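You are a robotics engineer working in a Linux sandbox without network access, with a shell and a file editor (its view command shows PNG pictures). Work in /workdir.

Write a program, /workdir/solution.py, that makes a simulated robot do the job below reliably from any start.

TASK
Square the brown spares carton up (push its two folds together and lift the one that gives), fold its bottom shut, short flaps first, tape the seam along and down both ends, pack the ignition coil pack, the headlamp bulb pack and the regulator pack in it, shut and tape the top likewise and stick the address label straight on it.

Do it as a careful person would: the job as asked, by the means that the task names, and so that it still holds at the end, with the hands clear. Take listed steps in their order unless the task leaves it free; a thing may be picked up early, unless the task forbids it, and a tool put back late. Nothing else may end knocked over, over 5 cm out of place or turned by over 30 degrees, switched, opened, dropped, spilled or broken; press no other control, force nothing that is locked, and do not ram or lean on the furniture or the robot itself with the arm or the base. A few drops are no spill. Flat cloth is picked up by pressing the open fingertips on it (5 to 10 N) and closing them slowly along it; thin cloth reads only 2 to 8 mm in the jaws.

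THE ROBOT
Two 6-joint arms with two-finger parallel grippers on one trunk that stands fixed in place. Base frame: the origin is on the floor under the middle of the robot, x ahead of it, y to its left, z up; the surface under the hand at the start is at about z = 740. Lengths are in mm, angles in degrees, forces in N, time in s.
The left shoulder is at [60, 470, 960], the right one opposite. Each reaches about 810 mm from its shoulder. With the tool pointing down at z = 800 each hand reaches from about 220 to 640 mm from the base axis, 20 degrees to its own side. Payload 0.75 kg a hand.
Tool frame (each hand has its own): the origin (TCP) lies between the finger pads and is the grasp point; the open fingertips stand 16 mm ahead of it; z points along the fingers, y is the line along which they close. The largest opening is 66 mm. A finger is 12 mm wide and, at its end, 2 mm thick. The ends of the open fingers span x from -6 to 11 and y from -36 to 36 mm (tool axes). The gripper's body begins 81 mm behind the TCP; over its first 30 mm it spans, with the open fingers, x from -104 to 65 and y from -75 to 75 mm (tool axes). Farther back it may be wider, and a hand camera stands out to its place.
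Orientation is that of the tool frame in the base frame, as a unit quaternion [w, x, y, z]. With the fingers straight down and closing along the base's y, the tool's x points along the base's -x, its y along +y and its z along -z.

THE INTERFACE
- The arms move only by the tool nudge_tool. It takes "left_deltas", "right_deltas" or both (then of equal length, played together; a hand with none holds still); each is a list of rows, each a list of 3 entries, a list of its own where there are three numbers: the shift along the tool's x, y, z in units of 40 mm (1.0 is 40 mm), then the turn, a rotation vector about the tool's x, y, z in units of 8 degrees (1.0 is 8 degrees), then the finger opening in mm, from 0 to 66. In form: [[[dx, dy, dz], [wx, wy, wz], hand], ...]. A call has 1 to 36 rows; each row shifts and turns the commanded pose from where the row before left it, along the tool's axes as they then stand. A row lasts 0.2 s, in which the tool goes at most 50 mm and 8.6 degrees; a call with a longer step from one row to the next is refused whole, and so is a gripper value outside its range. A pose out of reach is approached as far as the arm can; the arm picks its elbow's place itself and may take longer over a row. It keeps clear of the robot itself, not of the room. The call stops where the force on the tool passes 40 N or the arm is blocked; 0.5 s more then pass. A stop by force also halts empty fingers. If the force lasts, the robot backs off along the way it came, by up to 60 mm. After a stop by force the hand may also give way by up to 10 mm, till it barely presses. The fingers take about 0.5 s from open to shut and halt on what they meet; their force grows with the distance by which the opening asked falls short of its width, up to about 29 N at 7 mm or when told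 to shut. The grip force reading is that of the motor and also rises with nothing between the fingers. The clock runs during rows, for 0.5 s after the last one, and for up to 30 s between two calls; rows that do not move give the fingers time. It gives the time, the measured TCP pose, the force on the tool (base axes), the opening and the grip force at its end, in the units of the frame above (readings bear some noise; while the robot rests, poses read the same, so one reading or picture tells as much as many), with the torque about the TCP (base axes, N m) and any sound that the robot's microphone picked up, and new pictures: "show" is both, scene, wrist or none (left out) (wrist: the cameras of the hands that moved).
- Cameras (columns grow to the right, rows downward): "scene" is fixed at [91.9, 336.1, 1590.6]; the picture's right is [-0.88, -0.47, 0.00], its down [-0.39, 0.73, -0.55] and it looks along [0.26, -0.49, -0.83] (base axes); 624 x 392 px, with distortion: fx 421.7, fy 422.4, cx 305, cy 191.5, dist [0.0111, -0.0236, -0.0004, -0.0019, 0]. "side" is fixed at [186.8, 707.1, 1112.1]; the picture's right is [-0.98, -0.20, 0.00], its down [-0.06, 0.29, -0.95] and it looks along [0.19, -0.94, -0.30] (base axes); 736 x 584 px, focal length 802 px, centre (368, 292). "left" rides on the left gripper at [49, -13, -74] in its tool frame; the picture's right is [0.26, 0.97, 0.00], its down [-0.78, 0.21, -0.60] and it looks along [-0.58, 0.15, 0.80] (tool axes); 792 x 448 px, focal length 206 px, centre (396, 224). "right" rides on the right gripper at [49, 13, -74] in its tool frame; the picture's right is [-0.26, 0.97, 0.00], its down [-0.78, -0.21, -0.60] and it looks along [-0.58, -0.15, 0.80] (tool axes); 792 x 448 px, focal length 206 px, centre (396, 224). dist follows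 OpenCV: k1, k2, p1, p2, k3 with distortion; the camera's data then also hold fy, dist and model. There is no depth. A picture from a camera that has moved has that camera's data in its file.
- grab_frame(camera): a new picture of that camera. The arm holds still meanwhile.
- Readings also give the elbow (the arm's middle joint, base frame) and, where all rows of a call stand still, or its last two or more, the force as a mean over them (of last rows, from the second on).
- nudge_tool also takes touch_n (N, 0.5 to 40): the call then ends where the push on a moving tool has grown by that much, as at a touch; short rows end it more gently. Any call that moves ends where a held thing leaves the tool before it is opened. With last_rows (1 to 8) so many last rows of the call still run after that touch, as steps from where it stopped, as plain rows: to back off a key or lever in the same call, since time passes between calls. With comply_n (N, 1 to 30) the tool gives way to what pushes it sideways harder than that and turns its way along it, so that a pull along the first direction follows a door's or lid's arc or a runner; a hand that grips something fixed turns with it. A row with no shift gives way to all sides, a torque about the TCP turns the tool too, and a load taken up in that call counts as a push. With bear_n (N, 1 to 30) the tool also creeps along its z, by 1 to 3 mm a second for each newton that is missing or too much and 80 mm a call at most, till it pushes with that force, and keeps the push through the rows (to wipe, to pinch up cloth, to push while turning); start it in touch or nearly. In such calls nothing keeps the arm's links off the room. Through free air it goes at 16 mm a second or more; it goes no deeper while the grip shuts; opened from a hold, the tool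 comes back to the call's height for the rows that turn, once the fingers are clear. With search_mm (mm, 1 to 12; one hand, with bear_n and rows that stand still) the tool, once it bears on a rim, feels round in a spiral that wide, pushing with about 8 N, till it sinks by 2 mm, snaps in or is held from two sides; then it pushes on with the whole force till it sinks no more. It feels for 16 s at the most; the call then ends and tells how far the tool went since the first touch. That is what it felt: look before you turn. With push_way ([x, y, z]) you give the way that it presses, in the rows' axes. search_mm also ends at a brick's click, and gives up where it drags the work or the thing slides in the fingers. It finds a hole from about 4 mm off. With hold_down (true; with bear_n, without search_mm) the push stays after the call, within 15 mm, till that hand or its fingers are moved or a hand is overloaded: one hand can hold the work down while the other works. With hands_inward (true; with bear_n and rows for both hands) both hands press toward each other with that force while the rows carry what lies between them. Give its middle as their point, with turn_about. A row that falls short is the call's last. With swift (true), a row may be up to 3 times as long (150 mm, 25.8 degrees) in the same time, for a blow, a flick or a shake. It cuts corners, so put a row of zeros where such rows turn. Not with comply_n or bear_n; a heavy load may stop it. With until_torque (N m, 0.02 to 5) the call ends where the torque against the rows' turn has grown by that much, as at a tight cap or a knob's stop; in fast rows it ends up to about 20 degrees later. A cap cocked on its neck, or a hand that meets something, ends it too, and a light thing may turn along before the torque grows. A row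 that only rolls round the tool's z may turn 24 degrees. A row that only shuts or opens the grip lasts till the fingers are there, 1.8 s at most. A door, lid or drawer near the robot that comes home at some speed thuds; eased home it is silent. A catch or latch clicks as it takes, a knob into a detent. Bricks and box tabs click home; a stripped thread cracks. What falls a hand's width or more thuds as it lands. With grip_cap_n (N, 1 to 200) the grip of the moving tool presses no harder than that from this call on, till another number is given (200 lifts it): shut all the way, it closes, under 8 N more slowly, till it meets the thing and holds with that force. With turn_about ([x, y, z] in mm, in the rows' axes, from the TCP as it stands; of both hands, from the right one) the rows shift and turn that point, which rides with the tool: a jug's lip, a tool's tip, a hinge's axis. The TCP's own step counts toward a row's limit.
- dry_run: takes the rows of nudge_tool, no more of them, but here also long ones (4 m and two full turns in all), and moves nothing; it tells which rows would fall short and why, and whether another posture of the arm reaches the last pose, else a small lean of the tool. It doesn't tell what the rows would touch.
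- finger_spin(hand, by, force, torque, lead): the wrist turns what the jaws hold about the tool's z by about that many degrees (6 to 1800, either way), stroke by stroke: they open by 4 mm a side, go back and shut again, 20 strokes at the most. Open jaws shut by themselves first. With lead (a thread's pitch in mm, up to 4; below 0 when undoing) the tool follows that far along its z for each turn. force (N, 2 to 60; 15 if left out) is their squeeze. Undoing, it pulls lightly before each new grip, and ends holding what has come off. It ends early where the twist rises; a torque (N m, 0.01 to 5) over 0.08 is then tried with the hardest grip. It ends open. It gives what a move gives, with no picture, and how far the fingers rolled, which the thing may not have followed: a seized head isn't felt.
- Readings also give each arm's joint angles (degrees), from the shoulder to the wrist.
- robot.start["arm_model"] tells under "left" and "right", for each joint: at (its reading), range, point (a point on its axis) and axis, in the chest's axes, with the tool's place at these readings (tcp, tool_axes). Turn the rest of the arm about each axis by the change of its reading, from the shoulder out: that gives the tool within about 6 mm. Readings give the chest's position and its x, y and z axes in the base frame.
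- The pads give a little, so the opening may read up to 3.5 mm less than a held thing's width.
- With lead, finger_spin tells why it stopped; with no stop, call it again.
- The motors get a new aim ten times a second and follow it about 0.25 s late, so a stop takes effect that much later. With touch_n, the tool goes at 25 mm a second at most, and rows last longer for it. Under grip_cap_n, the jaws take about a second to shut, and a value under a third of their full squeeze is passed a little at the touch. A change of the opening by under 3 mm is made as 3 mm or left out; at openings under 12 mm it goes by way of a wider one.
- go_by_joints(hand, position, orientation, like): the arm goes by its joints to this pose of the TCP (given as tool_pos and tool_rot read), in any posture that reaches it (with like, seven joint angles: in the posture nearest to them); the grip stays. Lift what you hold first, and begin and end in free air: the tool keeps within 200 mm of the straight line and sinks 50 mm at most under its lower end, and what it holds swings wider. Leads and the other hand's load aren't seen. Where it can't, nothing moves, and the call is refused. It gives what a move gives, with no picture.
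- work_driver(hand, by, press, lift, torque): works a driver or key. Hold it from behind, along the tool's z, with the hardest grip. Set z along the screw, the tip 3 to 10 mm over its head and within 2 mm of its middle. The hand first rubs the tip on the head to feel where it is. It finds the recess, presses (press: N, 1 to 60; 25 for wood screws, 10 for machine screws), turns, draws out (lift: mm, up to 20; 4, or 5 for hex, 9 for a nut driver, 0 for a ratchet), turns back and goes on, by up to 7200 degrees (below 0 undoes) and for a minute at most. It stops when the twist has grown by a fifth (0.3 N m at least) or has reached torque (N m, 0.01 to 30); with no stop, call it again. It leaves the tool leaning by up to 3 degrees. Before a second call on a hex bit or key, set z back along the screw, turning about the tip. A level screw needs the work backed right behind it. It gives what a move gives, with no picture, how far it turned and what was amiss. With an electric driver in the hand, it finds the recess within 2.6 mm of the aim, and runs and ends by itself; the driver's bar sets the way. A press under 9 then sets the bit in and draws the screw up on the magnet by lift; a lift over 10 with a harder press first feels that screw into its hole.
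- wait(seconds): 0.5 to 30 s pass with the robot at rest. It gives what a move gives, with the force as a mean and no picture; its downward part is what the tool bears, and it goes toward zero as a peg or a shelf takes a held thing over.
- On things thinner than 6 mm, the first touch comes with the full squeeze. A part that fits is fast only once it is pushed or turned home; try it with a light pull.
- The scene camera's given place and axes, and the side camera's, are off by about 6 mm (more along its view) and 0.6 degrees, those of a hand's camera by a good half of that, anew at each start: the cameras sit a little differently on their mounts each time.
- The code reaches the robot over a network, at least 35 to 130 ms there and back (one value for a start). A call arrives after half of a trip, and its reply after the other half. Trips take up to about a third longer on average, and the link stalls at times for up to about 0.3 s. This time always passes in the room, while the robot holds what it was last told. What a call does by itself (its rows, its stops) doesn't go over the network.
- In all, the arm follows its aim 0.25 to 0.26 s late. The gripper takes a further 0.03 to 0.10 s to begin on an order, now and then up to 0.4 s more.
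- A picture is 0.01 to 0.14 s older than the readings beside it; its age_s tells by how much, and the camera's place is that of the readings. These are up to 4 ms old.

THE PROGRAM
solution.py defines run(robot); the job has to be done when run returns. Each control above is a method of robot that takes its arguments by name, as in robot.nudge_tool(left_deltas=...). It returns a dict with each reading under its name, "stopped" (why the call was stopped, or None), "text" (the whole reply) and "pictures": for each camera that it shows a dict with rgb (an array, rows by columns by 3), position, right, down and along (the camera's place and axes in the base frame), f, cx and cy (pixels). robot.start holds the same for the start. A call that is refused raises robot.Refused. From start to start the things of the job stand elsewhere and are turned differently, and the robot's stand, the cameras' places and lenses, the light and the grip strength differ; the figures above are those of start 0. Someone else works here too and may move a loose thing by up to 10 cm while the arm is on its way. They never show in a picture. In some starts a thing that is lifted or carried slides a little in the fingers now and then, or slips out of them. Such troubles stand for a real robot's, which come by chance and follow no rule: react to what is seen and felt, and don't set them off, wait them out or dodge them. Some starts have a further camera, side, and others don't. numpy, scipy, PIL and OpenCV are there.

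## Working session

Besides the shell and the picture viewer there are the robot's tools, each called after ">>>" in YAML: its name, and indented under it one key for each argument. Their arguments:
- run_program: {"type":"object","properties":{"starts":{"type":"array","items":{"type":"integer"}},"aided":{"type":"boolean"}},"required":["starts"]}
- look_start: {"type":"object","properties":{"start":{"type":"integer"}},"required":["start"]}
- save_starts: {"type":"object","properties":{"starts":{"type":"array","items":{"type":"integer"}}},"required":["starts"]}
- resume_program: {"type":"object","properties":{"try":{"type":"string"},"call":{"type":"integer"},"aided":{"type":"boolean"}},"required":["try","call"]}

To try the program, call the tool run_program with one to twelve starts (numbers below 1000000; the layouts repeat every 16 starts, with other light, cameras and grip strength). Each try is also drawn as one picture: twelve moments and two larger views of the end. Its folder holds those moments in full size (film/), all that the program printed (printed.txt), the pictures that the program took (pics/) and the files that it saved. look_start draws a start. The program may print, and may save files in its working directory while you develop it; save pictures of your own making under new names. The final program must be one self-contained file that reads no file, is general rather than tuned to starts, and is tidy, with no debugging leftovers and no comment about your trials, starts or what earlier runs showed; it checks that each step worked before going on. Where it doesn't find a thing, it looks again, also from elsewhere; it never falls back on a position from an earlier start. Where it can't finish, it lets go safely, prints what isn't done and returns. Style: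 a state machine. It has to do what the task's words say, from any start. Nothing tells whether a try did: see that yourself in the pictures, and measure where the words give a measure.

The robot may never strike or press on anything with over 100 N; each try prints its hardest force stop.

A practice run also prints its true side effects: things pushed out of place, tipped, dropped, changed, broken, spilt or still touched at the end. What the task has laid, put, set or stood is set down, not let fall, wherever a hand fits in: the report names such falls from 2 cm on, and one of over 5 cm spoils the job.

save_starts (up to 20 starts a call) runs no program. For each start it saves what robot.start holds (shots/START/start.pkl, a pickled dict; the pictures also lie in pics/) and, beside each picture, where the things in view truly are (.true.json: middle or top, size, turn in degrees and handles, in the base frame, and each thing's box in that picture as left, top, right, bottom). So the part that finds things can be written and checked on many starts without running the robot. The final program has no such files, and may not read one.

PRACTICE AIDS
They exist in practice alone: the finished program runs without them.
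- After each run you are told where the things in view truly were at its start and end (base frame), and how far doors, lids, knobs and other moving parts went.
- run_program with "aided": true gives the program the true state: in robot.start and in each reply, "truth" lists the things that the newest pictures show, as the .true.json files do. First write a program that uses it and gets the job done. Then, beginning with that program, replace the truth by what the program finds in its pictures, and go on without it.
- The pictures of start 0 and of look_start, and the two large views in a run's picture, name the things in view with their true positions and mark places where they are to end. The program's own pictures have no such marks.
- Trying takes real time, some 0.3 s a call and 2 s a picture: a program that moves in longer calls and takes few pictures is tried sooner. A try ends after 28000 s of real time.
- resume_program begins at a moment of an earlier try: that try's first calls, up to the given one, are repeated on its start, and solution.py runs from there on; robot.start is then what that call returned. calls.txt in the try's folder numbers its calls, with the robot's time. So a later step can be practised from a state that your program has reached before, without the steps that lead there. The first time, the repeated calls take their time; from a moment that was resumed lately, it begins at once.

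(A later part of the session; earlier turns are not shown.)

```bash
cd /workdir && cat src/see.py
```

```text
TABLE=740.
CARD,BLUE,YELLOW,GREEN,WHITE,GREY,RED,TAPE=range(8)
CORNERS=np.array([[a,b,c] for a in(-1,1) for b in(-1,1) for c in(-1,1)],float)
RIMS=[(i,j) for i in range(8) for j in range(i) if np.abs(CORNERS[i]-CORNERS[j]).sum()==2]
def turn(axis,deg): return rv(unit(axis)*deg)
class Shape:
    """A set of boxes: middles, axes, half sizes and materials."""
    def __init__(s,boxes):
        s.boxes=list(boxes); s.C,s.R,s.H,s.kind=(np.array([b[i] for b in s.boxes]) for i in range(4))
    def __add__(s,o): return Shape(s.boxes+o.boxes)
    def placed(s,p,R): return Shape((p+R@c,R@r,h,k) for c,r,h,k in s.boxes)
    def points(s,box,local): return s.C[box]+np.einsum('nij,nj->ni',s.R[box],local*s.H[box])
    def cast(s,eye,rays):
        """Distance, box and face normal of what each ray meets first (box -1: nothing)."""
        o=np.einsum('bi,bij->bj',eye-s.C,s.R); d=np.einsum('ni,bij->nbj',rays,s.R); d=np.where(np.abs(d)<1e-9,1e-9,d)
        a=(-o-np.sign(d)*s.H)/d; near=a.max(2); far=((-o+np.sign(d)*s.H)/d).min(2)
        near=np.where((near<far)&(near>0),near,np.inf); box=near.argmin(1); n=np.arange(len(rays)); face=a[n,box].argmax(1)
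        return near[n,box],np.where(np.isfinite(near[n,box]),box,-1),-s.R[box,:,face]*np.sign(d[n,box,face])[:,None]
def carton(wall=90,top=(0,0,0,0),bottom=(0,0,0,0)):
    """In its own axes (length, width, toward the top); flaps in the order front, back, left, right."""
    c,s=np.cos(np.radians(wall)),np.sin(np.radians(wall)); d,n=V(c,s,0),V(s,-c,0); out=[]
    for i,(mid,along,inward) in enumerate(((-75*d,X,Y),(75*d,X,-Y),(-110*X,d,n),(110*X,d,-n))):
        half,high,flap,slot=(110,50.5,75,SLOT[0]) if i<2 else (75,47,70,SLOT[1]); mid=mid-1.75*inward
        out.append((mid,np.column_stack([along,inward,Z]),V(half,1.75,high),CARD))
        for up,a in((Z,np.radians(top[i])),(-Z,np.radians(bottom[i]))):
            way=up*np.cos(a)+inward*np.sin(a)
            out.append((mid+up*high+way*flap/2,np.column_stack([along,np.cross(way,along),way]),V(half-slot,1.75,flap/2),CARD))
    return Shape(out)
SLOT=[0,2]
PACKS={BLUE:V(125,45,42),YELLOW:V(85,45,45),GREEN:V(80,50,36)}
def block(size,kind): return Shape([(Z*size[2]/2,np.eye(3),V(*size)/2,kind)])
def disc(at,radius,half,kind,n=8):
    return Shape((V(*at),rz(np.pi*i/n),V(radius,radius*np.tan(np.pi/2/n),half),kind) for i in range(n))
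ROLLER=V(102.5,-58,0); HANDLE=V(-125,-26.4,0)
GUN=(disc((0,0,0),52.6,24,TAPE)+disc((0,0,2),35.8,23,RED)+disc(ROLLER,12.8,24,TAPE,4)
     +Shape([(HANDLE,np.eye(3),V(64,10,14.3),RED),(V(69.2,-20.3,0),rz(np.radians(-63.5)),V(49,.4,24),TAPE)]))
LABEL=block((114,76,.4),WHITE)
def lookup(image,uv):
    uv=np.asarray(uv,np.float32)-.5; flat=uv.reshape(-1,2); pad=-len(flat)%500
    flat=np.vstack([flat,np.zeros((pad,2),np.float32)]).reshape(-1,500,2)
    out=cv2.remap(image,flat,None,cv2.INTER_LINEAR,borderMode=cv2.BORDER_CONSTANT,borderValue=np.nan)
    return out.ravel()[:out.size-pad].reshape(uv.shape[:-1])
class View:
    """One picture, with the camera's place and a map for each material."""
    def __init__(s,pic,p,R,levels=None):
        s.p,s.R=p,R; s.f=V(pic['f'],pic.get('fy',pic['f'])); s.c=V(pic['cx'],pic['cy']); s.dist=np.array(pic.get('dist',np.zeros(5)),float)
        s.rgb=pic['rgb']; soft=cv2.GaussianBlur(s.rgb.astype(np.float32),(0,0),.8); r,g,b=np.log(soft+8).transpose(2,0,1)
        s.light=(r+g+b)/3; s.warm=r-b; s.green=g-(r+b)/2; s.size=V(*r.shape[::-1])
        s.levels=s.table_levels() if levels is None else levels; w,g,light=s.warm-s.levels[0],s.green-s.levels[1],s.light-s.levels[2]
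        ramp=lambda x,a,b:np.clip((x-a)/(b-a),0,1).astype(np.float32); plain=ramp(-w,.08,.3)
        s.pure={CARD:ramp(w,.03,.12)*ramp(-w,-.45,-.3),BLUE:ramp(-w,.8,1.3),YELLOW:ramp(w,.3,.9)*ramp(g,.1,.3),GREEN:ramp(g,.15,.35)*ramp(-w,.2,.5),
                RED:ramp(-g,.1,.5)*ramp(w,.1,.4),TAPE:ramp(w,.2,.7)*ramp(-g,-.45,-.3),WHITE:ramp(-w,.08,.22)*ramp(light,-.35,.05)}
        s.maps={**s.pure,CARD:ramp(w,-.03,.2)*1.3*(1-.7*ramp(w,.5,.75))}
        for k in PACKS: s.maps[k]=np.maximum(s.pure[k],np.maximum(plain,ramp(w,.3,.6))*np.clip(cv2.GaussianBlur(s.pure[k],(0,0),5)*6,0,.9))
        s.dark=cv2.dilate(((s.light<4.3)&(w<-.2)&(w>-.75)&(g<.15)).astype(np.float32),np.ones((3,3)))
        s.blurs={}
    def table_levels(s):
        """Warmth, greenness and brightness of the bare table."""
        uv=s.project(np.stack(np.meshgrid(np.arange(270,640,6.),np.arange(-640,380,6.),[TABLE]),-1).reshape(-1,3))
        light,warm,green=(lookup(m,uv) for m in(s.light,cv2.GaussianBlur(s.warm,(0,0),2),s.green))
        lit=light>np.nanpercentile(light,80)-.6; mid=np.percentile(warm[lit],60); lit&=(warm>mid-.2)&(warm<mid+.1)
        return V(np.percentile(warm[lit],35),np.median(green[lit]),np.median(light[lit]))
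    def blurred(s,kind,sigma):
        if (kind,sigma) not in s.blurs: s.blurs[kind,sigma]=cv2.GaussianBlur(s.maps[kind],(0,0),sigma)
        return s.blurs[kind,sigma]
    def project(s,P,p=None,R=None):
        Q=(P-(s.p if p is None else p))@(s.R if R is None else R); z=np.maximum(Q[...,2],5); x,y=Q[...,0]/z,Q[...,1]/z
        if s.dist.any():
            k1,k2,p1,p2,k3=s.dist; r=np.minimum(x*x+y*y,1.2); k=1+r*(k1+r*(k2+r*k3))
            x,y=x*k+2*p1*x*y+p2*(r+2*x*x),y*k+p1*(r+2*y*y)+2*p2*x*y
        return np.stack([x,y],-1)*s.f+s.c
    def rays(s,uv):
        K=np.array([[s.f[0],0,s.c[0]],[0,s.f[1],s.c[1]],[0,0,1]]); xy=cv2.undistortPoints(np.asarray(uv,float).reshape(-1,1,2),K,s.dist)[:,0]
        d=np.c_[xy,np.ones(len(xy))]@s.R.T; return d/np.linalg.norm(d,axis=1)[:,None]
    def onto(s,uv,z):
        d=s.rays(uv); return s.p+d*((z-s.p[2])/d[:,2])[:,None]
    def outline(s,shape,spacing=5):
        """Points on the edges that the picture should show; normals point out of the material."""
        box,local,step=[],[],[]
        for b in range(len(shape.C)):
            uv=s.project(shape.points(np.full(8,b),CORNERS))
            for i,j in RIMS:
                n=min(int(np.linalg.norm(uv[i]-uv[j])/spacing),40); t=(np.arange(n)[:,None]+.5)/max(n,1)
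                box+=[b]*n; local+=list(CORNERS[i]*(1-t)+CORNERS[j]*t); step+=[(CORNERS[j]-CORNERS[i])*.002]*n
        box,local,step=np.array(box,int),np.reshape(local,(-1,3)),np.reshape(step,(-1,3)); P=shape.points(box,local); uv=s.project(P)
        keep=((uv>4)&(uv<s.size-4)).all(1)&((P-s.p)@s.R[:,2]>30)
        if not keep.any(): return None
        box,local,step,P,uv=box[keep],local[keep],step[keep],P[keep],uv[keep]
        t=s.project(shape.points(box,local+step))-uv; n=t[:,::-1]*[1,-1]/np.linalg.norm(t,axis=1)[:,None]
        far=np.linalg.norm(P-s.p,axis=1); seen=shape.cast(s.p,(P-s.p)/far[:,None])[0]>far-1
        hit={k:shape.cast(s.p,s.rays(uv+n*k)) for k in(-2.5,-.15,.15,2.5)}
        mine={k:(h[1]>=0)&(shape.kind[h[1]]==shape.kind[box]) for k,h in hit.items()}
        rim=(mine[-.15]!=mine[.15])&(mine[-2.5]==mine[-.15])&(mine[2.5]==mine[.15])
        a,b=hit[-2.5],hit[2.5]; crease=mine[-2.5]&mine[2.5]&mine[.15]&mine[-.15]&((a[2]*b[2]).sum(1)<.75)
        n[mine[.15]&rim]*=-1; keep=seen&(rim|crease)
        return dict(box=box[keep],local=local[keep],uv=uv[keep],n=n[keep],rim=rim[keep],kind=shape.kind[box[keep]])
    def find(s,o,reach):
        """Where each of those points lies in the picture, and how clear its edge is."""
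        k=np.arange(-reach-1,reach+1.1,.5); t=o['n'][:,::-1]*[1,-1]
        uv=o['uv'][:,None,None]+o['n'][:,None,None]*k[:,None,None]+t[:,None,None]*np.arange(-2,3)[:,None]
        slope=lambda m,i:(lambda v:v[:,:-4]-v[:,4:])(lookup(m,uv[i]).mean(2)); r=np.zeros((len(t),len(k)-4))
        for kind in set(o['kind']):
            i=(o['kind']==kind)&o['rim']
            if i.any(): r[i]=np.maximum(slope(s.maps[kind],i),0)+np.clip(-slope(s.light,i),0,1)*.8
        i=~o['rim']
        if i.any(): r[i]=np.minimum(np.abs(slope(s.light,i))*2.5,2)*.6
        k=k[2:-2]; r=np.nan_to_num(r); j=np.clip((r*np.exp(-.5*(k/reach)**2)).argmax(1),1,len(k)-2); n=np.arange(len(t))
        j=np.clip(j+np.stack([r[n,j-1],r[n,j],r[n,j+1]]).argmax(0)-1,1,len(k)-2)
        a,b,c=r[n,j-1],r[n,j],r[n,j+1]; at=k[j]+np.clip(.25*(a-c)/np.minimum(a-2*b+c,-1e-6),-.5,.5)
        uv=o['uv']+o['n']*at[:,None]; clear=np.clip((b-.15)/.3,0,1)*((b>=a)&(b>=c))
        hidden=np.nan_to_num(lookup(s.dark,uv-o['n']*3)+lookup(s.dark,uv+o['n']*3),nan=1)>.3
        o['open']=~hidden; return uv,clear*~hidden
def solve(misfit,x,spread,mean=None,soft=.7):
    """Robust Gauss-Newton; misfit gives weights and pixel distances, spread is the prior's width."""
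    x=np.array(x,float); mean=x.copy() if mean is None else mean; w,r0=misfit(x); P=np.diag(1/np.square(spread))
    J=np.column_stack([(misfit(x+d)[1]-r0)/d.sum() for d in np.diag(spread)*1e-3]); d=np.zeros(len(x))
    for k in(4,2,1.4,1,1,1):
        u=w/(1+((r0+J@d)/(soft*k))**2); H=J.T@(J*u[:,None])+P; d=-np.linalg.solve(H,J.T@(u*r0)+P@(x-mean))
    return x+d,H,r0+J@d
def measure(view,shape,reach):
    o=view.outline(shape)
    if o is not None and len(o['uv']): o['at'],o['clear']=view.find(o,reach); return o
def offsets(view,o,shape,*camera): return ((view.project(shape.points(o['box'],o['local']),*camera)-o['at'])*o['n']).sum(1)
def fit(views,make,x,spread,reaches=(6,4,3),mean=None):
    """Settle a model's parameters on the edges; gives them, their uncertainty and the share of edges that agree."""
    mean=np.array(x if mean is None else mean,float)
    for reach in reaches:
        shape=make(x); found=[(v,o) for v in views if (o:=measure(v,shape,reach))]
        if not found: return x,V(*spread),0.
        w=np.concatenate([o['clear'] for v,o in found])
        x,H,r=solve(lambda x:(w*.5,(lambda m:np.concatenate([offsets(v,o,m) for v,o in found]))(make(x))),x,V(*spread),mean,max(.7,reach/4))
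    return x,np.sqrt(np.diag(np.linalg.inv(H))),(w*(np.abs(r)<1.6)).sum()/max(sum(o['open'].sum() for v,o in found),len(w)*.4)
def contrast(view,shape,o,uv,margin):
    """How much more of the material lies just inside the outline than just outside, for each set of pixels."""
    total=0
    for kind in set(o['kind'][o['rim']]):
        i=o['rim']&(o['kind']==kind); m=view.blurred(kind,margin/2); n=o['n'][i]*margin
        total=total+np.nan_to_num(lookup(m,uv[:,i]-n)-lookup(m,uv[:,i]+n)).sum(1)
    return total+np.zeros(len(uv))
def search(views,make,x,span,step,swing,turn_step):
    """Try places and turns around x (whose first entries are x, y and yaw) and give the best."""
    g=np.arange(-(span//step),span//step+1)*step; shifts=np.stack(np.meshgrid(g,g,[0.]),-1).reshape(-1,3); best=(-1e9,x)
    for yaw in np.arange(-(swing//turn_step),swing//turn_step+1)*turn_step:
        y=np.array(x,float); y[2]+=yaw; shape=make(y); score=np.zeros(len(shifts))
        for view in views:
            o=view.outline(shape,7)
            if o is None or not o['rim'].any(): continue
            P=shape.points(o['box'],o['local']); margin=np.clip(step*view.f[0]/norm(P.mean(0)-view.p),2.5,8)
            score+=contrast(view,shape,o,view.project(P+shifts[:,None]),round(margin))/len(P)**.5
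        y[:2]+=shifts[score.argmax(),:2]
        if score.max()>best[0]: best=(score.max(),y)
    return best[1]
def upright(shape,z): return lambda x:shape.placed(V(x[0],x[1],z),rz(np.radians(x[2])))
FLAT=carton(2).placed(V(0,0,6.1),np.column_stack([X,Z,-Y]))
THINGS={'flat':upright(FLAT,TABLE),'gun':upright(GUN,TABLE+29),'label':upright(LABEL,TABLE+75),**{k:upright(block(v,k),TABLE+9) for k,v in PACKS.items()}}
def lying(x):
    """The carton on its front wall: that wall's middle, yaw and the angle of the end walls."""
    u=heading(x[2]); a=np.radians(x[3])
    return carton(x[3]).placed(V(x[0],x[1],TABLE+3.5)+75*(u*np.cos(a)+Z*np.sin(a)),np.column_stack([u,Z,np.cross(u,Z)]))
def patch(view,kind,size,z,area):
    """Middles of the places on the level z where a patch of that size best shows the material."""
    xs,ys=np.arange(area[0],area[1],3.),np.arange(area[2],area[3],3.); P=np.stack(np.meshgrid(xs,ys,[z]),-1)[:,:,0]
    m=np.nan_to_num(lookup(view.pure[kind],view.project(P))); m=cv2.GaussianBlur(m,(0,0),size/9)-cv2.GaussianBlur(m,(0,0),size/3)
    return P[np.unravel_index(m.argmax(),m.shape)]
def spot(view,name,near=None):
    """Find a thing that lies on the table: x, y, yaw and the share of its edges that agree."""
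    make=THINGS[name]; area=(230,720,-760,420) if near is None else (near[0]-150,near[0]+150,near[1]-150,near[1]+150)
    if name=='flat':
        x=search([view],make,V(*patch(view,CARD,250,TABLE+8,(300,600,-450,50))[:2],-90),120,12,45,5); x=search([view],make,x,16,4,5,2.5)
    elif name=='gun':
        x=search([view],make,V(*patch(view,RED,70,TABLE+54,area)[:2],0),150,10,60,6); x=search([view],make,x,12,4,6,3)
    elif name=='label':
        x=search([view],make,V(*patch(view,WHITE,90,TABLE+75,(420,680,20,320))[:2],0),36,4,60,5)
    else:
        x=search([view],make,V(*patch(view,name,60,TABLE+40,(250,560,-200,400) if near is None else area)[:2],0),32,4,90,7.5)
    x,_,share=fit([view],make,x,(8,8,6),(5,3,3)); return x,share
def nearest_turn(M): u,_,w=np.linalg.svd(M); return u@w
TIP_CORNERS=np.array([[8,-33.7,16],[8,33.7,16]])
class Rig:
    """What is known of the cameras' mounts and the joints' zeros: the scene camera, then for each arm six joints and its camera."""
    SPREAD=np.r_[[7]*3,[.6]*3,np.tile([1,1,1,3,1.5,2,3.5,2.5,4.5,.35,.35,.35],2)]
    def __init__(s): s.fix=np.zeros(30); s.levels={}
    def zeros(s,hand,fix=None): return (s.fix if fix is None else fix)[6 if hand=='left' else 18:][:12]
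    def mount(s,hand,fix=None):
        a=s.zeros(hand,fix); return CAMP[hand]+a[6:9],nearest_turn(CAMA[hand])@rv(a[9:])
    def camera(s,name,base,fix=None):
        if name=='scene': a=s.fix if fix is None else fix; return base[0]+a[:3],base[1]@rv(a[3:6])
        p,R=fk(name,base+s.zeros(name,fix)[:6]); c,C=s.mount(name,fix); return p+R@c,R@C
    def view(s,name,pic,joints=None):
        base=joints if name!='scene' else (V(*pic['position']),nearest_turn(np.column_stack([pic['right'],pic['down'],pic['along']])))
        v=View(pic,*s.camera(name,base),s.levels.get(name)); v.name,v.base=name,base; return v
    def fingertips(s,hand,views):
        """The two fingertips' corners in a hand's pictures: the fingers alone are dark in all of them."""
        bright=np.max([v.rgb.mean(2).astype(np.float32) for v in views],0); out=[]
        for side,guess in zip((-1,1),views[0].project(TIP_CORNERS,*s.mount(hand))):
            x,y=(guess-32).astype(int); w=cv2.resize(bright[y:y+64,x:x+64],None,fx=4,fy=4,interpolation=cv2.INTER_CUBIC)
            part=cv2.connectedComponents((w<np.mean(np.percentile(w,(8,80)))).astype(np.uint8))[1]; root=part[150:,0 if side<0 else -1]
            if not root.any(): return None
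            xy=np.argwhere(part==np.bincount(root[root>0]).argmax())[:,::-1]; k=xy@V(-side*.7,-1)
            out.append((xy[k>k.max()-1.5].mean(0)+.5)/4+[x,y])
        return np.array(out)
    def aim(s,view,shape):
        """Turn one hand picture's camera onto the things; true if enough of their edges agree."""
        o=view.outline(shape,8)
        if o is None or o['rim'].sum()<15: return False
        g=np.arange(-9,9.1,1.2); turns=np.stack(np.meshgrid(g,g,g),-1).reshape(-1,3); p,R=view.p,view.R
        Q=(shape.points(o['box'],o['local'])-p)@R@Rot.from_rotvec(turns,degrees=True).as_matrix()
        x=np.r_[0,0,0,turns[contrast(view,shape,o,view.project(Q,O,np.eye(3)),5).argmax()]]
        for reach in(11,8,5,3):
            view.p,view.R=p+x[:3],R@rv(x[3:]); o=measure(view,shape,reach)
            if o is None: return False
            x,_,r=solve(lambda x:(o['clear'],offsets(view,o,shape,p+x[:3],R@rv(x[3:]))),x,V(10,10,10,4,4,4),np.zeros(6),max(.7,reach/4))
        view.p,view.R=p+x[:3],R@rv(x[3:]); return (o['clear']*(np.abs(r)<1.6)).sum()>max(25,.4*o['open'].sum())
    def calibrate(s,views,places):
        """Fit cameras, joint zeros and the things' places to all pictures at once."""
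        names=list(places); tips={}
        def shape(x): return sum((THINGS[n](x[30+3*i:]) for i,n in enumerate(names[1:],1)),THINGS[names[0]](x[30:]))
        x=np.r_[s.fix,np.ravel([places[n] for n in names])]; mean=np.r_[np.zeros(30),x[30:]]; spread=np.r_[s.SPREAD,np.tile([25,25,5],len(names))]
        for hand in SIDE:
            own=[v for v in views if v.name==hand]
            if own and (t:=s.fingertips(hand,own)) is not None: tips[hand]=(own[0],t)
        used=[v for v in views if v.name=='scene' or s.aim(v,shape(x))]
        for turn,reach in enumerate((3,6,4,3,3)):
            found=[(v,o) for v in used if (o:=measure(v,shape(x),reach))]
            w=np.concatenate([o['clear']*(.5 if v.name=='scene' else .2) for v,o in found]+[np.ones(4)]*len(tips))
            def misfit(x):
                m=shape(x)
                return w,np.concatenate([offsets(v,o,m,*s.camera(v.name,v.base,x)) for v,o in found]+[(v.project(TIP_CORNERS,*s.mount(h,x))-t).ravel() for h,(v,t) in tips.items()])
            for soft in((8,2) if turn==0 else(max(.8,reach/4),)): x,H,r=solve(misfit,x,spread,mean,soft)
            s.fix=x[:30]; used=views
            for v in views: v.p,v.R=s.camera(v.name,v.base)
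        shares=[]
        for v,o in found: shares.append((v.name,(o['clear']*(np.abs(r[:len(o['uv'])])<1.6)).sum()/max(o['open'].sum(),30))); r=r[len(o['uv']):]
        return {n:x[30+3*i:33+3*i] for i,n in enumerate(names)},shares
```

```bash
cd /workdir && cat src/j1.py src/j2.py src/j3.py src/j9.py src/dev.py src/devlog.py
```

```text
SURVEY={'left':((300,70,910,0,45,200),(430,140,920,-70,20,220),(390,0,920,-30,30,150),(440,20,910,-110,50,150),(380,260,980,-90,50,120)),
        'right':((310,-300,960,-20,35,150),(300,-310,950,50,50,210),(430,-480,910,100,30,210),(440,-440,930,110,0,130),(400,-520,940,80,50,110))}
PARKS=[V(a,-42,128,0,75,0) for a in(0,-35,35,-70,70)]+[V(a,10,90,0,5,0) for a in(-35,70)]
def hidden_share(hand,q,eye,points):
    """The share of the points that the arm hides from the eye."""
    p,R,elbow,wrist=fk(hand,q,True); k=np.linspace(0,1,7)[:,None]; rays=points-eye; rays/=norm(rays,axis=1)[:,None]
    balls=np.vstack([a+(b-a)*k for a,b in((shoulder(hand),elbow),(elbow,wrist),(wrist,p))])
    return (norm(np.cross(rays[:,None],balls-eye),axis=2)<np.r_[[45]*15,60,95,100,85,55,40]).any(1).mean()
def vantage(hand,target,far=270,tilt=40,swing=0):
    """A pose from which the hand's camera sees the target just ahead of the fingers."""
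    R=tilted(rz(np.radians(swing))@((target-shoulder(hand))*[1,1,0]),tilt)
    for more in range(0,200,20):
        p=target-R@(CAMP[hand]+(far+more)*V(-.17,0,.98))
        if margin(ik(hand,p,R))>12: break
    return p,R
class Looking:
    """Finding things with the cameras."""
    def view(s,name):
        pic=s.robot.grab_frame(camera=name)['pictures'][name]
        return s.rig.view(name,pic,None if name=='scene' else s.arms.raw(name))
    def park(s,floor):
        """Take both arms out of the scene camera's way."""
        eye=V(*s.robot.start['pictures']['scene']['position']) if s.eye is None else s.eye; s.eye=eye
        area=np.stack(np.meshgrid(np.arange(280,620,40.),np.arange(-620,320,40.),[760]),-1).reshape(-1,3)
        s.arms.play({h:s.arms.over(h,*fk(h,min(PARKS,key=lambda q:round(hidden_share(h,q,eye,area)*25))),floor,66) for h in SIDE})
    def locate(s,what,make,x,spread,cameras,target=None,floor=None,least=.4,wide=(110,7,36,6)):
        """Fit a model near x; failing that search widely, then look again from elsewhere."""
        for swing in(None,0,25):
            if swing is not None:
                if target is None: break
                s.arms.play({h:s.arms.over(h,*vantage(h,target,swing=swing*SIDE[h]),floor) for h in SIDE if h in cameras})
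            views=[s.view(c) for c in cameras]; found=fit(views,make,search(views,make,x,15,3,6,3),spread)
            if found[2]<least+.2:
                other=fit(views,make,search(views,make,search(views,make,x,*wide),9,3,4,2),spread)
                if other[2]>found[2]+.05: found=other
            if found[2]>=least and found[1][:2].max()<3: return found[0]
        raise Trouble(f'the {what} is not to be seen')
    def survey(s):
        """Look over the table from several places; find the things and calibrate cameras and joints on them."""
        s.rig.fix=np.zeros(30); s.rig.levels={}; s.arms.reset(); s.park(900); scene=s.view('scene'); views=[scene]
        for poses in zip(*SURVEY.values()):
            s.arms.play({h:s.arms.over(h,V(*w[:3]),tilted(heading(w[3]),*w[4:]),860) for h,w in zip(SURVEY,poses)})
            views+=[s.view(h) for h in SIDE]
        s.rig.levels={c:np.median([v.levels for v in views if v.name==c],0) for c in('scene',*SIDE)}
        seen={n:spot(scene,n) for n in THINGS}; places={n:x for n,(x,share) in seen.items() if share>.45}
        if len(places)<3: raise Trouble('too few things are in sight')
        for _ in range(2):
            s.places,shares=s.rig.calibrate(views,places); places=dict(s.places)
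            if len(places)==len(THINGS): break
            for n in set(THINGS)-set(places):
                x,_,share=max((fit(views,THINGS[n],spot(v,n)[0],(8,8,6)) for v in views[::1+(n=='flat')]),key=lambda f:f[2]*(f[1][:2].max()<2))
                if share<.35: raise Trouble(f'the {n} is not to be seen')
                places[n]=x
        s.arms.reset(); s.home=dict(s.places)
        if min(np.median([a for n,a in shares if n==c]) for c in('scene',*SIDE))<.35: raise Trouble('the pictures do not agree')
        return 'draw_near'

def fold_contact(p,d,tilt,roll,gap,push=None):
    """Waypoint at which the inner edge of the outer fingertip is at p, facing along d."""
    R=tilted(d,tilt,roll); return p-R@V(0,gap/2*np.sign(R[:,1]@-d),16),R,gap,push
def opening_path(left,right,u,slide,lift,force,angles):
    """Both hands' waypoints while the right fold rises; the left fold slides and lifts to keep that hand off the packs."""
    out=[],[]
    for a in angles:
        k=np.interp(a,(25,75),(0,1)); slope=np.arcsin(lift*k/220); t=np.radians(a)-slope; near=left+(u*slide+Z*lift)*k
        far=right-Z*5+u*(slide*k+220*np.cos(slope)+150*np.cos(t)-370)+Z*150*np.sin(t); push=capped(far-near,min(force,norm(far-near)/(52*np.sin(t+slope))))
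        out[0].append(fold_contact(near,u,np.interp(a,(40,80),(24,43-lift/4)),90,0,push*[1,1,lift*k/30]-Z*(lift==0))); out[1].append(fold_contact(far,-u,17,-90,66,-push))
    return out
def folds(x):
    u=heading(x[2]); c=V(x[0],x[1],TABLE); return c-u*185,c+u*185,u
def free_slide(x,lift=0):
    """How far the flat carton at x can slide along itself within the left hand's reach."""
    return next((d for d in range(70,-1,-10) if slack('left',opening_path(*folds(x),d+10,lift,9,range(25,96,10))[0])>4),-10)
def upending_path(c,u,goal_x,tilt=15):
    """Poses of a hand that pinches the upper wall at its near crease and rolls the tube onto its far end."""
    h=np.cross(Z,u); edge=V(c[0],c[1],TABLE)+h*126; grip=Z*155.3-h*178; out=[]
    for k in np.linspace(0,1,20):
        T=rv(-u*90*k); t=np.radians(tilt*np.interp(k,(.7,1),(1,0)))
        out.append(tip(edge+h*(goal_x-78.5-edge[0])*min(1,k*2.2)+Z*4*np.sin(np.pi*k)+T@grip,T@frame(h*np.cos(t)-Z*np.sin(t),u)))
    return out
class Erecting:
    """From the flat carton to a tube that stands bottom up."""
    def packs(s): return Shape(b for k in PACKS for b in THINGS[k](s.places[k]).boxes)
    def find_flat(s):
        s.places['flat']=x=s.locate('carton',THINGS['flat'],s.places['flat'],(8,8,5),('scene',*SIDE),V(*s.places['flat'][:2],TABLE),880); return x
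    def draw_near(s):
        """Draw the flat carton toward the robot, and straight, if the left hand would not reach it."""
        x=s.places['flat']; goal=V(min(x[0],420),x[1],max(x[2],-88))
        while goal[0]>375 and free_slide(goal,30)<50: goal[0]-=5
        if x[0]<445 and free_slide(x,30)>=min(20,free_slide(goal,30)-10): return 'square'
        turn=np.radians(goal[2]-x[2]); goal[0]=min(goal[0],x[0]-turn*100); off=turn*110**2/max(x[0]-goal[0],1)
        def press(x,up,push=O): u=heading(x[2]); return tip(V(x[0],x[1],TABLE+9+up)-u*off,tilted(np.cross(Z,u),0))+(66,push)
        s.arms.play({'left':s.arms.over('left',*vantage('left',V(*x[:2],TABLE),400),880),'right':s.arms.over('right',*press(x,110)[:2],850,66)})
        seen=s.find_flat()
        if norm(seen[:2]-x[:2])>15: return 'draw_near'
        s.arms.path('right',[press(seen,15)]); s.arms.path('right',[press(seen,0,-Z*9)],4,free=())
        s.arms.path('right',[press(goal,0,-Z*9-X*3),press(goal,0,-Z*4),press(goal,10),press(goal,110)],10,3,free=()); s.tell()
        s.places['flat']=goal; return 'square'
    def square(s):
        """Push the two folds together, lift the right one, and bend the creases far enough for the tube to stay square."""
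        A=s.arms; x=s.places['flat']; left,right,u=folds(x)
        L=lambda p,push=O:fold_contact(p,u,24,90,0,push); R=lambda p,push=O:fold_contact(p,-u,17,-90,66,push)
        A.play({'left':A.over('left',*L(left-u*12+Z*130)[:2],850,66),'right':A.over('right',*R(right+u*15+Z*130)[:2],850,66)})
        seen=s.find_flat()
        if norm(seen[:2]-x[:2])>25 or free_slide(seen,30)<0: return 'draw_near'
        left,right,u=folds(seen); slide,lift=free_slide(seen),0
        if slide<0 or clearance(s.packs(),opening_path(left,right,u,slide,0,9,range(50,96,5))[0])<2: slide,lift=free_slide(seen,30),30
        print('slide',slide,lift)
        A.grip('left',0); A.both([L(left-u*12+Z*60)],[R(right+u*15+Z*60)]); A.both([L(left-u*12+Z*14)],[R(right+u*15+Z*14)],15)
        A.both([L(left-u*12+Z*2,-Z*5)],[R(right+u*15+Z*2,-Z*5)],3,free=()); s.tell()
        left=left+Z*(A.error('left')[2]+3); right=right+Z*(A.error('right')[2]+10.5)
        A.both([L(left-u*12),L(left),L(left,u*6)],[R(right+u*15),R(right),R(right,-u*6)],3,free=()); s.tell()
        span=lambda:norm(A.goal['right'][0]-R(O)[0]+A.error('right')-left-A.error('left')); flat=span(); raised=right-u*14+Z*58
        for force in(14,17,20,23,26):
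            A.both([L(left,u*force-Z)],[R(raised,-unit(raised-left)*force)],4,free=()); print('gave',force,flat-span())
            if flat-span()>5: break
        else: raise Trouble('the carton does not give')
        s.tell()
        A.both(*opening_path(left,right,u,slide,lift,force,np.linspace(28,60,14)),free=()); s.tell()
        A.both(*opening_path(left,right,u,slide,lift,force,np.linspace(62,95,14)),free=()); s.tell()
        hinge=right-Z*5+u*(slide-150); c=hinge-u*110
        def lean(a,share):
            t=np.radians(a); p=hinge+150*(u*np.cos(t)+Z*np.sin(t)); return R(p,unit(hinge-u*(50+(a-94)*1.8)-p)*9*share)
        A.both([(None,None,None,O)],[lean(95,1)],free=()); p=A.goal['left'][0]
        A.path('left',[(p-u*6+Z*12,),(p-u*60+Z*160,),vantage('left',c+Z*75,400)+(66,)],free=()); s.tell()
        A.path('right',[lean(a,1) for a in np.linspace(95,140,18)],free=()); s.tell()
        A.path('right',[lean(a,.3) for a in np.linspace(140,92,14)]+[R(hinge+u*30+Z*165),R(hinge+u*60+Z*230)],free=()); s.tell()
        s.places['tube']=V(c[0],c[1],seen[2],86); return 'upend'
    def find_tube(s):
        x=s.places['tube']; s.places['tube']=x=s.locate('carton',lying,x,(8,8,5,8),('scene',*SIDE),V(x[0],x[1],820),930); return x
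    def upend(s):
        """Pinch the upper wall through its near flap and roll the tube onto its far end, so that the bottom is up."""
        A=s.arms; h='right'; middle=lambda x:lying(x).C[3]
        x=s.places['tube']; p,R=upending_path(middle(x),heading(x[2]),400)[0]
        A.play({h:A.over(h,p-R[:,2]*120+Z*110,R,930,66)}); seen=s.find_tube()
        if norm(seen[:2]-x[:2])>25: return 'upend'
        u=heading(seen[2]); away=np.cross(Z,u); c=middle(seen); path=upending_path(c,u,400); p,R=path[0]
        A.path(h,[(p-R[:,2]*110,R,50)]); A.path(h,[(p-away*100+Z*6,)]); A.path(h,[(p,)],15); A.grip(h,0,20); s.tell()
        if not 1.5<A.opening(h)<8: raise Trouble('the wall is not in the fingers')
        A.play({h:path},()); A.path(h,[(A.pose(h)[0]+Z*2,)],free=()); s.tell()
        c=A.pose(h)[0]-away*76.8; s.places['box']=V(c[0],c[1],seen[2],seen[3],0,0,0,0); return 'place_box'


HEIGHT={'bottom':866.,'top':792.3}
def standing(end):
    """Maker of the carton with that end up: x, y, yaw, the walls' angle and the four upper flaps' angles."""
    return lambda x:carton(x[3],x[4:8],[0 if end=='bottom' else 90]*4).placed(V(x[0],x[1],HEIGHT[end]),rz(np.radians(x[2])))
def flap_point(angle,radius,off):
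    """Inward and upward from its crease: a point just outside a flap; and the way into its face."""
    t=np.radians(angle); return radius*np.sin(t)-off*np.cos(t),radius*np.cos(t)+off*np.sin(t),V(np.cos(t),-np.sin(t))
class Rim:
    """The upper end of the standing carton; along runs to its far right end, across to its far left side."""
    def __init__(s,x,end):
        s.c=V(x[0],x[1],HEIGHT[end]+50.5); s.yaw=x[2]; s.along=heading(x[2]); s.across=np.cross(Z,s.along)
    def at(s,along,across,up): return s.c+s.along*along+s.across*across+Z*up
    def on_short(s,hand,inward,up,way=(0,0)):
        d=s.along*SIDE[hand]; return tip(s.at(0,0,up-3.5)+d*(inward-111.7),tilted(d,*((55,180) if hand=='left' else (38,0))))+(66,d*way[0]+Z*way[1])
    def fold_short(s,hand):
        points=[flap_point(a,50,5) for a in np.linspace(0,95,14)]
        return [s.on_short(hand,i,u,way*min(4,1+k*.3)) for k,(i,u,way) in enumerate(points)]
    def dip(s,end,up,push=0):
        """The right hand astride an end wall, its inner finger on the short flap."""
        return tip(s.at(end*100,10,up-3.5),tilted(s.across,8))+(46,-Z*push)
    def on_long(s,hand,inward,up,way=(0,0)):
        d=-s.across*SIDE[hand]; p=s.at(0,0,up)+d*(inward-76.8)
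        if hand=='right': return tip(p,tilted(d,28))+(66,d*way[0]+Z*way[1])
        R=tilted(heading(s.yaw-32),56); return tip(p-R[:,1]*33*np.sign(R[:,1]@d),R)+(66,d*way[0]+Z*way[1])
    def fold_long(s,hand):
        angles=np.linspace(0,92,16); points=[flap_point(a,57,5+a/18) for a in angles]
        return [s.on_long(hand,i,u,way*np.interp(a,(0,12),(1,6))) for a,(i,u,way) in zip(angles,points)]
    def on_both(s,angle,push=0,up=0):
        """The left hand with one finger on each long flap, near their end."""
        inward,high,_=flap_point(angle,60,3.5); return tip(s.at(-80,0,high+up+4),tilted(s.along,45))+(min(66,2*(76.8-inward)),-Z*push)
    def beside_seam(s,up,push=0):
        """The left hand on the far flap, clear of the tape."""
        return tip(s.at(-10,52,up+10),tilted(heading(s.yaw-35),52))+(30,-Z*push)
class Folding:
    """Shutting the flaps of the end that is up."""
    def work_place(s):
        """Where both hands reach the carton all round, clear of the board."""
        x=V(*WORK,90,0,0,0,0); board=np.vstack([THINGS[k](p).points(np.zeros(8,int),CORNERS) for k,p in s.home.items() if k in PACKS])
        while x[1]>-260 and (np.abs((board-Rim(x,'top').c)@rz(np.radians(x[2])))[:,:2]-(113.5,78.5)).max(1).min()<26: x[:2]-=(2,5)
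        return x
    def place_box(s):
        """Slide and turn the tube, still pinched, to the place of work."""
        A=s.arms; x=s.places['box']; goal=s.work_place(); p,R=A.goal['right']; p=p+R[:,2]*16; c=V(x[0],x[1],p[2]); path=[]
        for k in np.linspace(0,1,14)[1:]:
            T=rz(np.radians(goal[2]-x[2])*k); path.append(tip(c+V(*(goal-x)[:2],0)*k+T@(p-c),T@R))
        A.path('right',path,free=()); A.grip('right',30,200); A.path('right',[(A.goal['right'][0]+Z*110,)],20)
        s.places['box']=goal; s.end='bottom'; return 'short_flaps'
    def find_box(s,flaps=1.,cameras=('scene',*SIDE)):
        x=s.places['box']; top=HEIGHT[s.end]+50
        s.places['box']=x=s.locate('carton',standing(s.end),x,(8,8,5,4,*[flaps]*4),cameras,V(x[0],x[1],top),top+100); return Rim(x,s.end)
    def short_flaps(s):
        """Fold both short flaps at once, so that the two pushes cancel."""
        A=s.arms; rim=Rim(s.places['box'],s.end); old=rim.c
        A.play({h:A.over(h,*rim.on_short(h,-50,115)[:2],rim.c[2]+92,66) for h in SIDE}); rim=s.find_box(3); s.tell()
        if norm(rim.c-old)>25: return 'short_flaps'
        A.both(*[[rim.on_short(h,-28,50)] for h in SIDE]); A.both(*[rim.fold_short(h) for h in SIDE],free=()); s.tell('sh',('scene','side'))
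        A.both(*[[rim.on_short(h,*flap_point(a,50,5)[:2]) for a in(70,45)]+[rim.on_short(h,-10,75),rim.on_short(h,-50,115)] for h in SIDE],15,free=())
        s.places['box'][6:]=48; return 'crease_short'
    def crease_short(s):
        """Press each short flap well past level, so that it springs back to level."""
        A=s.arms; rim=s.find_box(6); s.tell()
        A.play({'left':A.over('left',*vantage('left',rim.c,430),rim.c[2]+100)})
        for end in(1,-1):
            A.play({'right':A.over('right',*rim.dip(end,90)[:2],rim.c[2]+85,46)}); A.path('right',[rim.dip(end,45)])
            A.path('right',[rim.dip(end,0,4),rim.dip(end,-33,5),rim.dip(end,-33,5)],6,free=()); s.tell(f'd{end}',('scene','side'))
            A.path('right',[rim.dip(end,0),rim.dip(end,95)],12,free=())
        s.places['box'][6:]=90; return 'long_flaps'
    def long_flaps(s):
        """Fold both long flaps at once; they spring back to a tent."""
        A=s.arms; rim=Rim(s.places['box'],s.end)
        A.play({h:A.over(h,*rim.on_long(h,-35,115)[:2],rim.c[2]+92,66) for h in SIDE}); rim=s.find_box(4); s.tell()
        A.both(*[[rim.on_long(h,-25,57)] for h in SIDE]); A.both(*[rim.fold_long(h) for h in SIDE],free=()); s.tell('lo',('scene','side'))
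        A.both(*[[rim.on_long(h,*flap_point(a,57,8)[:2]) for a in(70,45)]+[rim.on_long(h,5,80),rim.on_long(h,-35,115)] for h in SIDE],15,free=())
        s.places['box'][4:6]=48; rim=s.find_box(8); s.tell(); return 'take_gun'
    def take_gun(s): return None
WORK=V(375,-165,-45)

class Job(Looking,Erecting,Folding):
    def __init__(s,robot):
        s.robot=robot; s.rig=Rig(); s.arms=Arms(robot,s.rig); s.eye=None; s.places={}; s.home={}; s.end=None; s.state='survey'
    def step(s):
        s.state=getattr(s,s.state)()
    def work(s):
        while s.state: s.step()
def run(robot):
    Job(robot).work()

import glob,traceback
class Proxy:
    def __init__(s,r): s.r=r; s.start=s.last=r.start; s.n=s.nt=0; s.Refused=r.Refused; s.truth={}; s.pics=0; s.note(r.start)
    def note(s,r):
        for t in r.get('truth') or []: s.truth[t['name'].replace('brown spares ','')]=dict(t,n=s.n)
    def __getattr__(s,name):
        f=getattr(s.r,name)
        def call(**k):
            r=f(**k); s.n+=1; s.note(r)
            if 't' in r: s.last=r; s.nt=s.n
            if name=='grab_frame':
                c=k['camera']; pickle.dump(dict(r['pictures'][c],truth=r.get('truth'),q={h:JOB.arms.raw(h) for h in SIDE}),open(f'p{s.n}_{c}.pkl','wb'))
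            else:
                if r['stopped']: print('  STOP',s.n,r['stopped'][:150])
                for l in r['text'].split('\n'):
                    if 'heard' in l or 'out of reach' in l or 'fell short' in l or 'falls short' in l: print('   >>',s.n,l[:160])
            return r
        return call
def _key(r): return (r['t'],*r['left_tool_pos'],*r['right_tool_pos'])
def I(v): return ' '.join(str(int(round(x))) for x in v)
def _tell(s,name=None,cams=('scene',)):
    r=s.robot; n=r.n
    if not AIDED: return
    for c in cams:
        try: pic=r.grab_frame(camera=c)['pictures'][c]
        except Exception: continue
        if name: cv2.imwrite(name+c[1]+'.png',pic['rgb'][:,:,::-1])
    T={k:t for k,t in r.truth.items() if t['n']>n}; A=s.arms
    try: c,B,th=truthbox(T); o=f"c {I(c)} l {np.degrees(np.arctan2(B[1,0],B[0,0])):.0f}/{np.degrees(np.arcsin(B[2,0])):.0f} hz {B[2,2]:.2f} th {th:.0f}"
    except Exception: o='-'
    fl=lambda e:'/'.join(str(round(T[k]['now'])) if (k:=f'carton {w} {e} flap') in T else '-' for w in('front','back','left','right'))
    print('   T',name or '',o,'B',fl('bottom'),'T',fl('top'),'|',*[f"{h[0]} e {I(A.error(h))} f {I(A.felt(h))} g{A.opening(h):.0f}" for h in SIDE])
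Job.tell=_tell
_fit=fit
def fit(views,make,x,spread,*a,**k):
    f=_fit(views,make,x,spread,*a,**k)
    if JOB.state!='survey': print('   fit',JOB.robot.n,np.round(f[0],1).tolist(),np.round(f[1][:4],1).tolist(),round(f[2],2))
    return f
_cal=Rig.calibrate
def _calibrate(s,views,places):
    p,sh=_cal(s,views,places); print('   cal',' '.join(f'{n}:{I(x)}' for n,x in p.items()),'|',I([100*a for n,a in sh]),'| q',I(s.fix[6:12]),',',I(s.fix[18:24])); return p,sh
Rig.calibrate=_calibrate
def run(robot):
    global JOB,AIDED
    P=Proxy(robot); JOB=job=Job(P); states={}; AIDED='truth' in robot.start or any('truth' in x for x in [robot.start])
    if robot.start['t']>0:
        best=(9,None,None)
        for f in sorted(glob.glob('/workdir/runs/*/job.pkl'))[::-1]:
            try: d=pickle.load(open(f,'rb'))
            except Exception: continue
            for k in d:
                e=np.abs(np.array(k)-_key(robot.start)).max()
                if e<best[0]-1e-6: best=(e,f,d[k])
        j,a,r,P.n,P.truth,AIDED=pickle.loads(best[2]); job.__dict__.update(j); job.arms.__dict__.update(a); job.rig.__dict__.update(r); P.nt=P.n; print('resumed',best[:2])
        exec(PATCH,globals())
    step=Job.step; t0=time.time()
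    def hooked(s):
        s.arms.now={a:b for a,b in s.arms.now.items() if a not in('pictures','truth')}
        strip=lambda o:{a:b for a,b in o.__dict__.items() if a not in('robot','arms','rig')}
        states[_key(P.last)]=pickle.dumps((strip(s),strip(s.arms),strip(s.rig),P.nt,P.truth,AIDED)); pickle.dump(states,open('job.pkl','wb'))
        print(f"== {s.state} call {P.nt} t={P.last['t']:.0f} real={time.time()-t0:.0f}")
        if s.state in UNTIL and P.last is not robot.start: s.state=None; return
        step(s)
    Job.step=hooked
    try: job.work()
    except Exception: print(traceback.format_exc()[-700:]); job.tell('end',('scene','side'))
    print(f"== end call {P.n} t={P.last['t']:.0f} real={time.time()-t0:.0f}")
_LOG=open('log.txt','w') if os.path.basename(os.getcwd())!='workdir' else None
_print=print
def print(*a): _print(*a,file=_LOG,flush=True)
```

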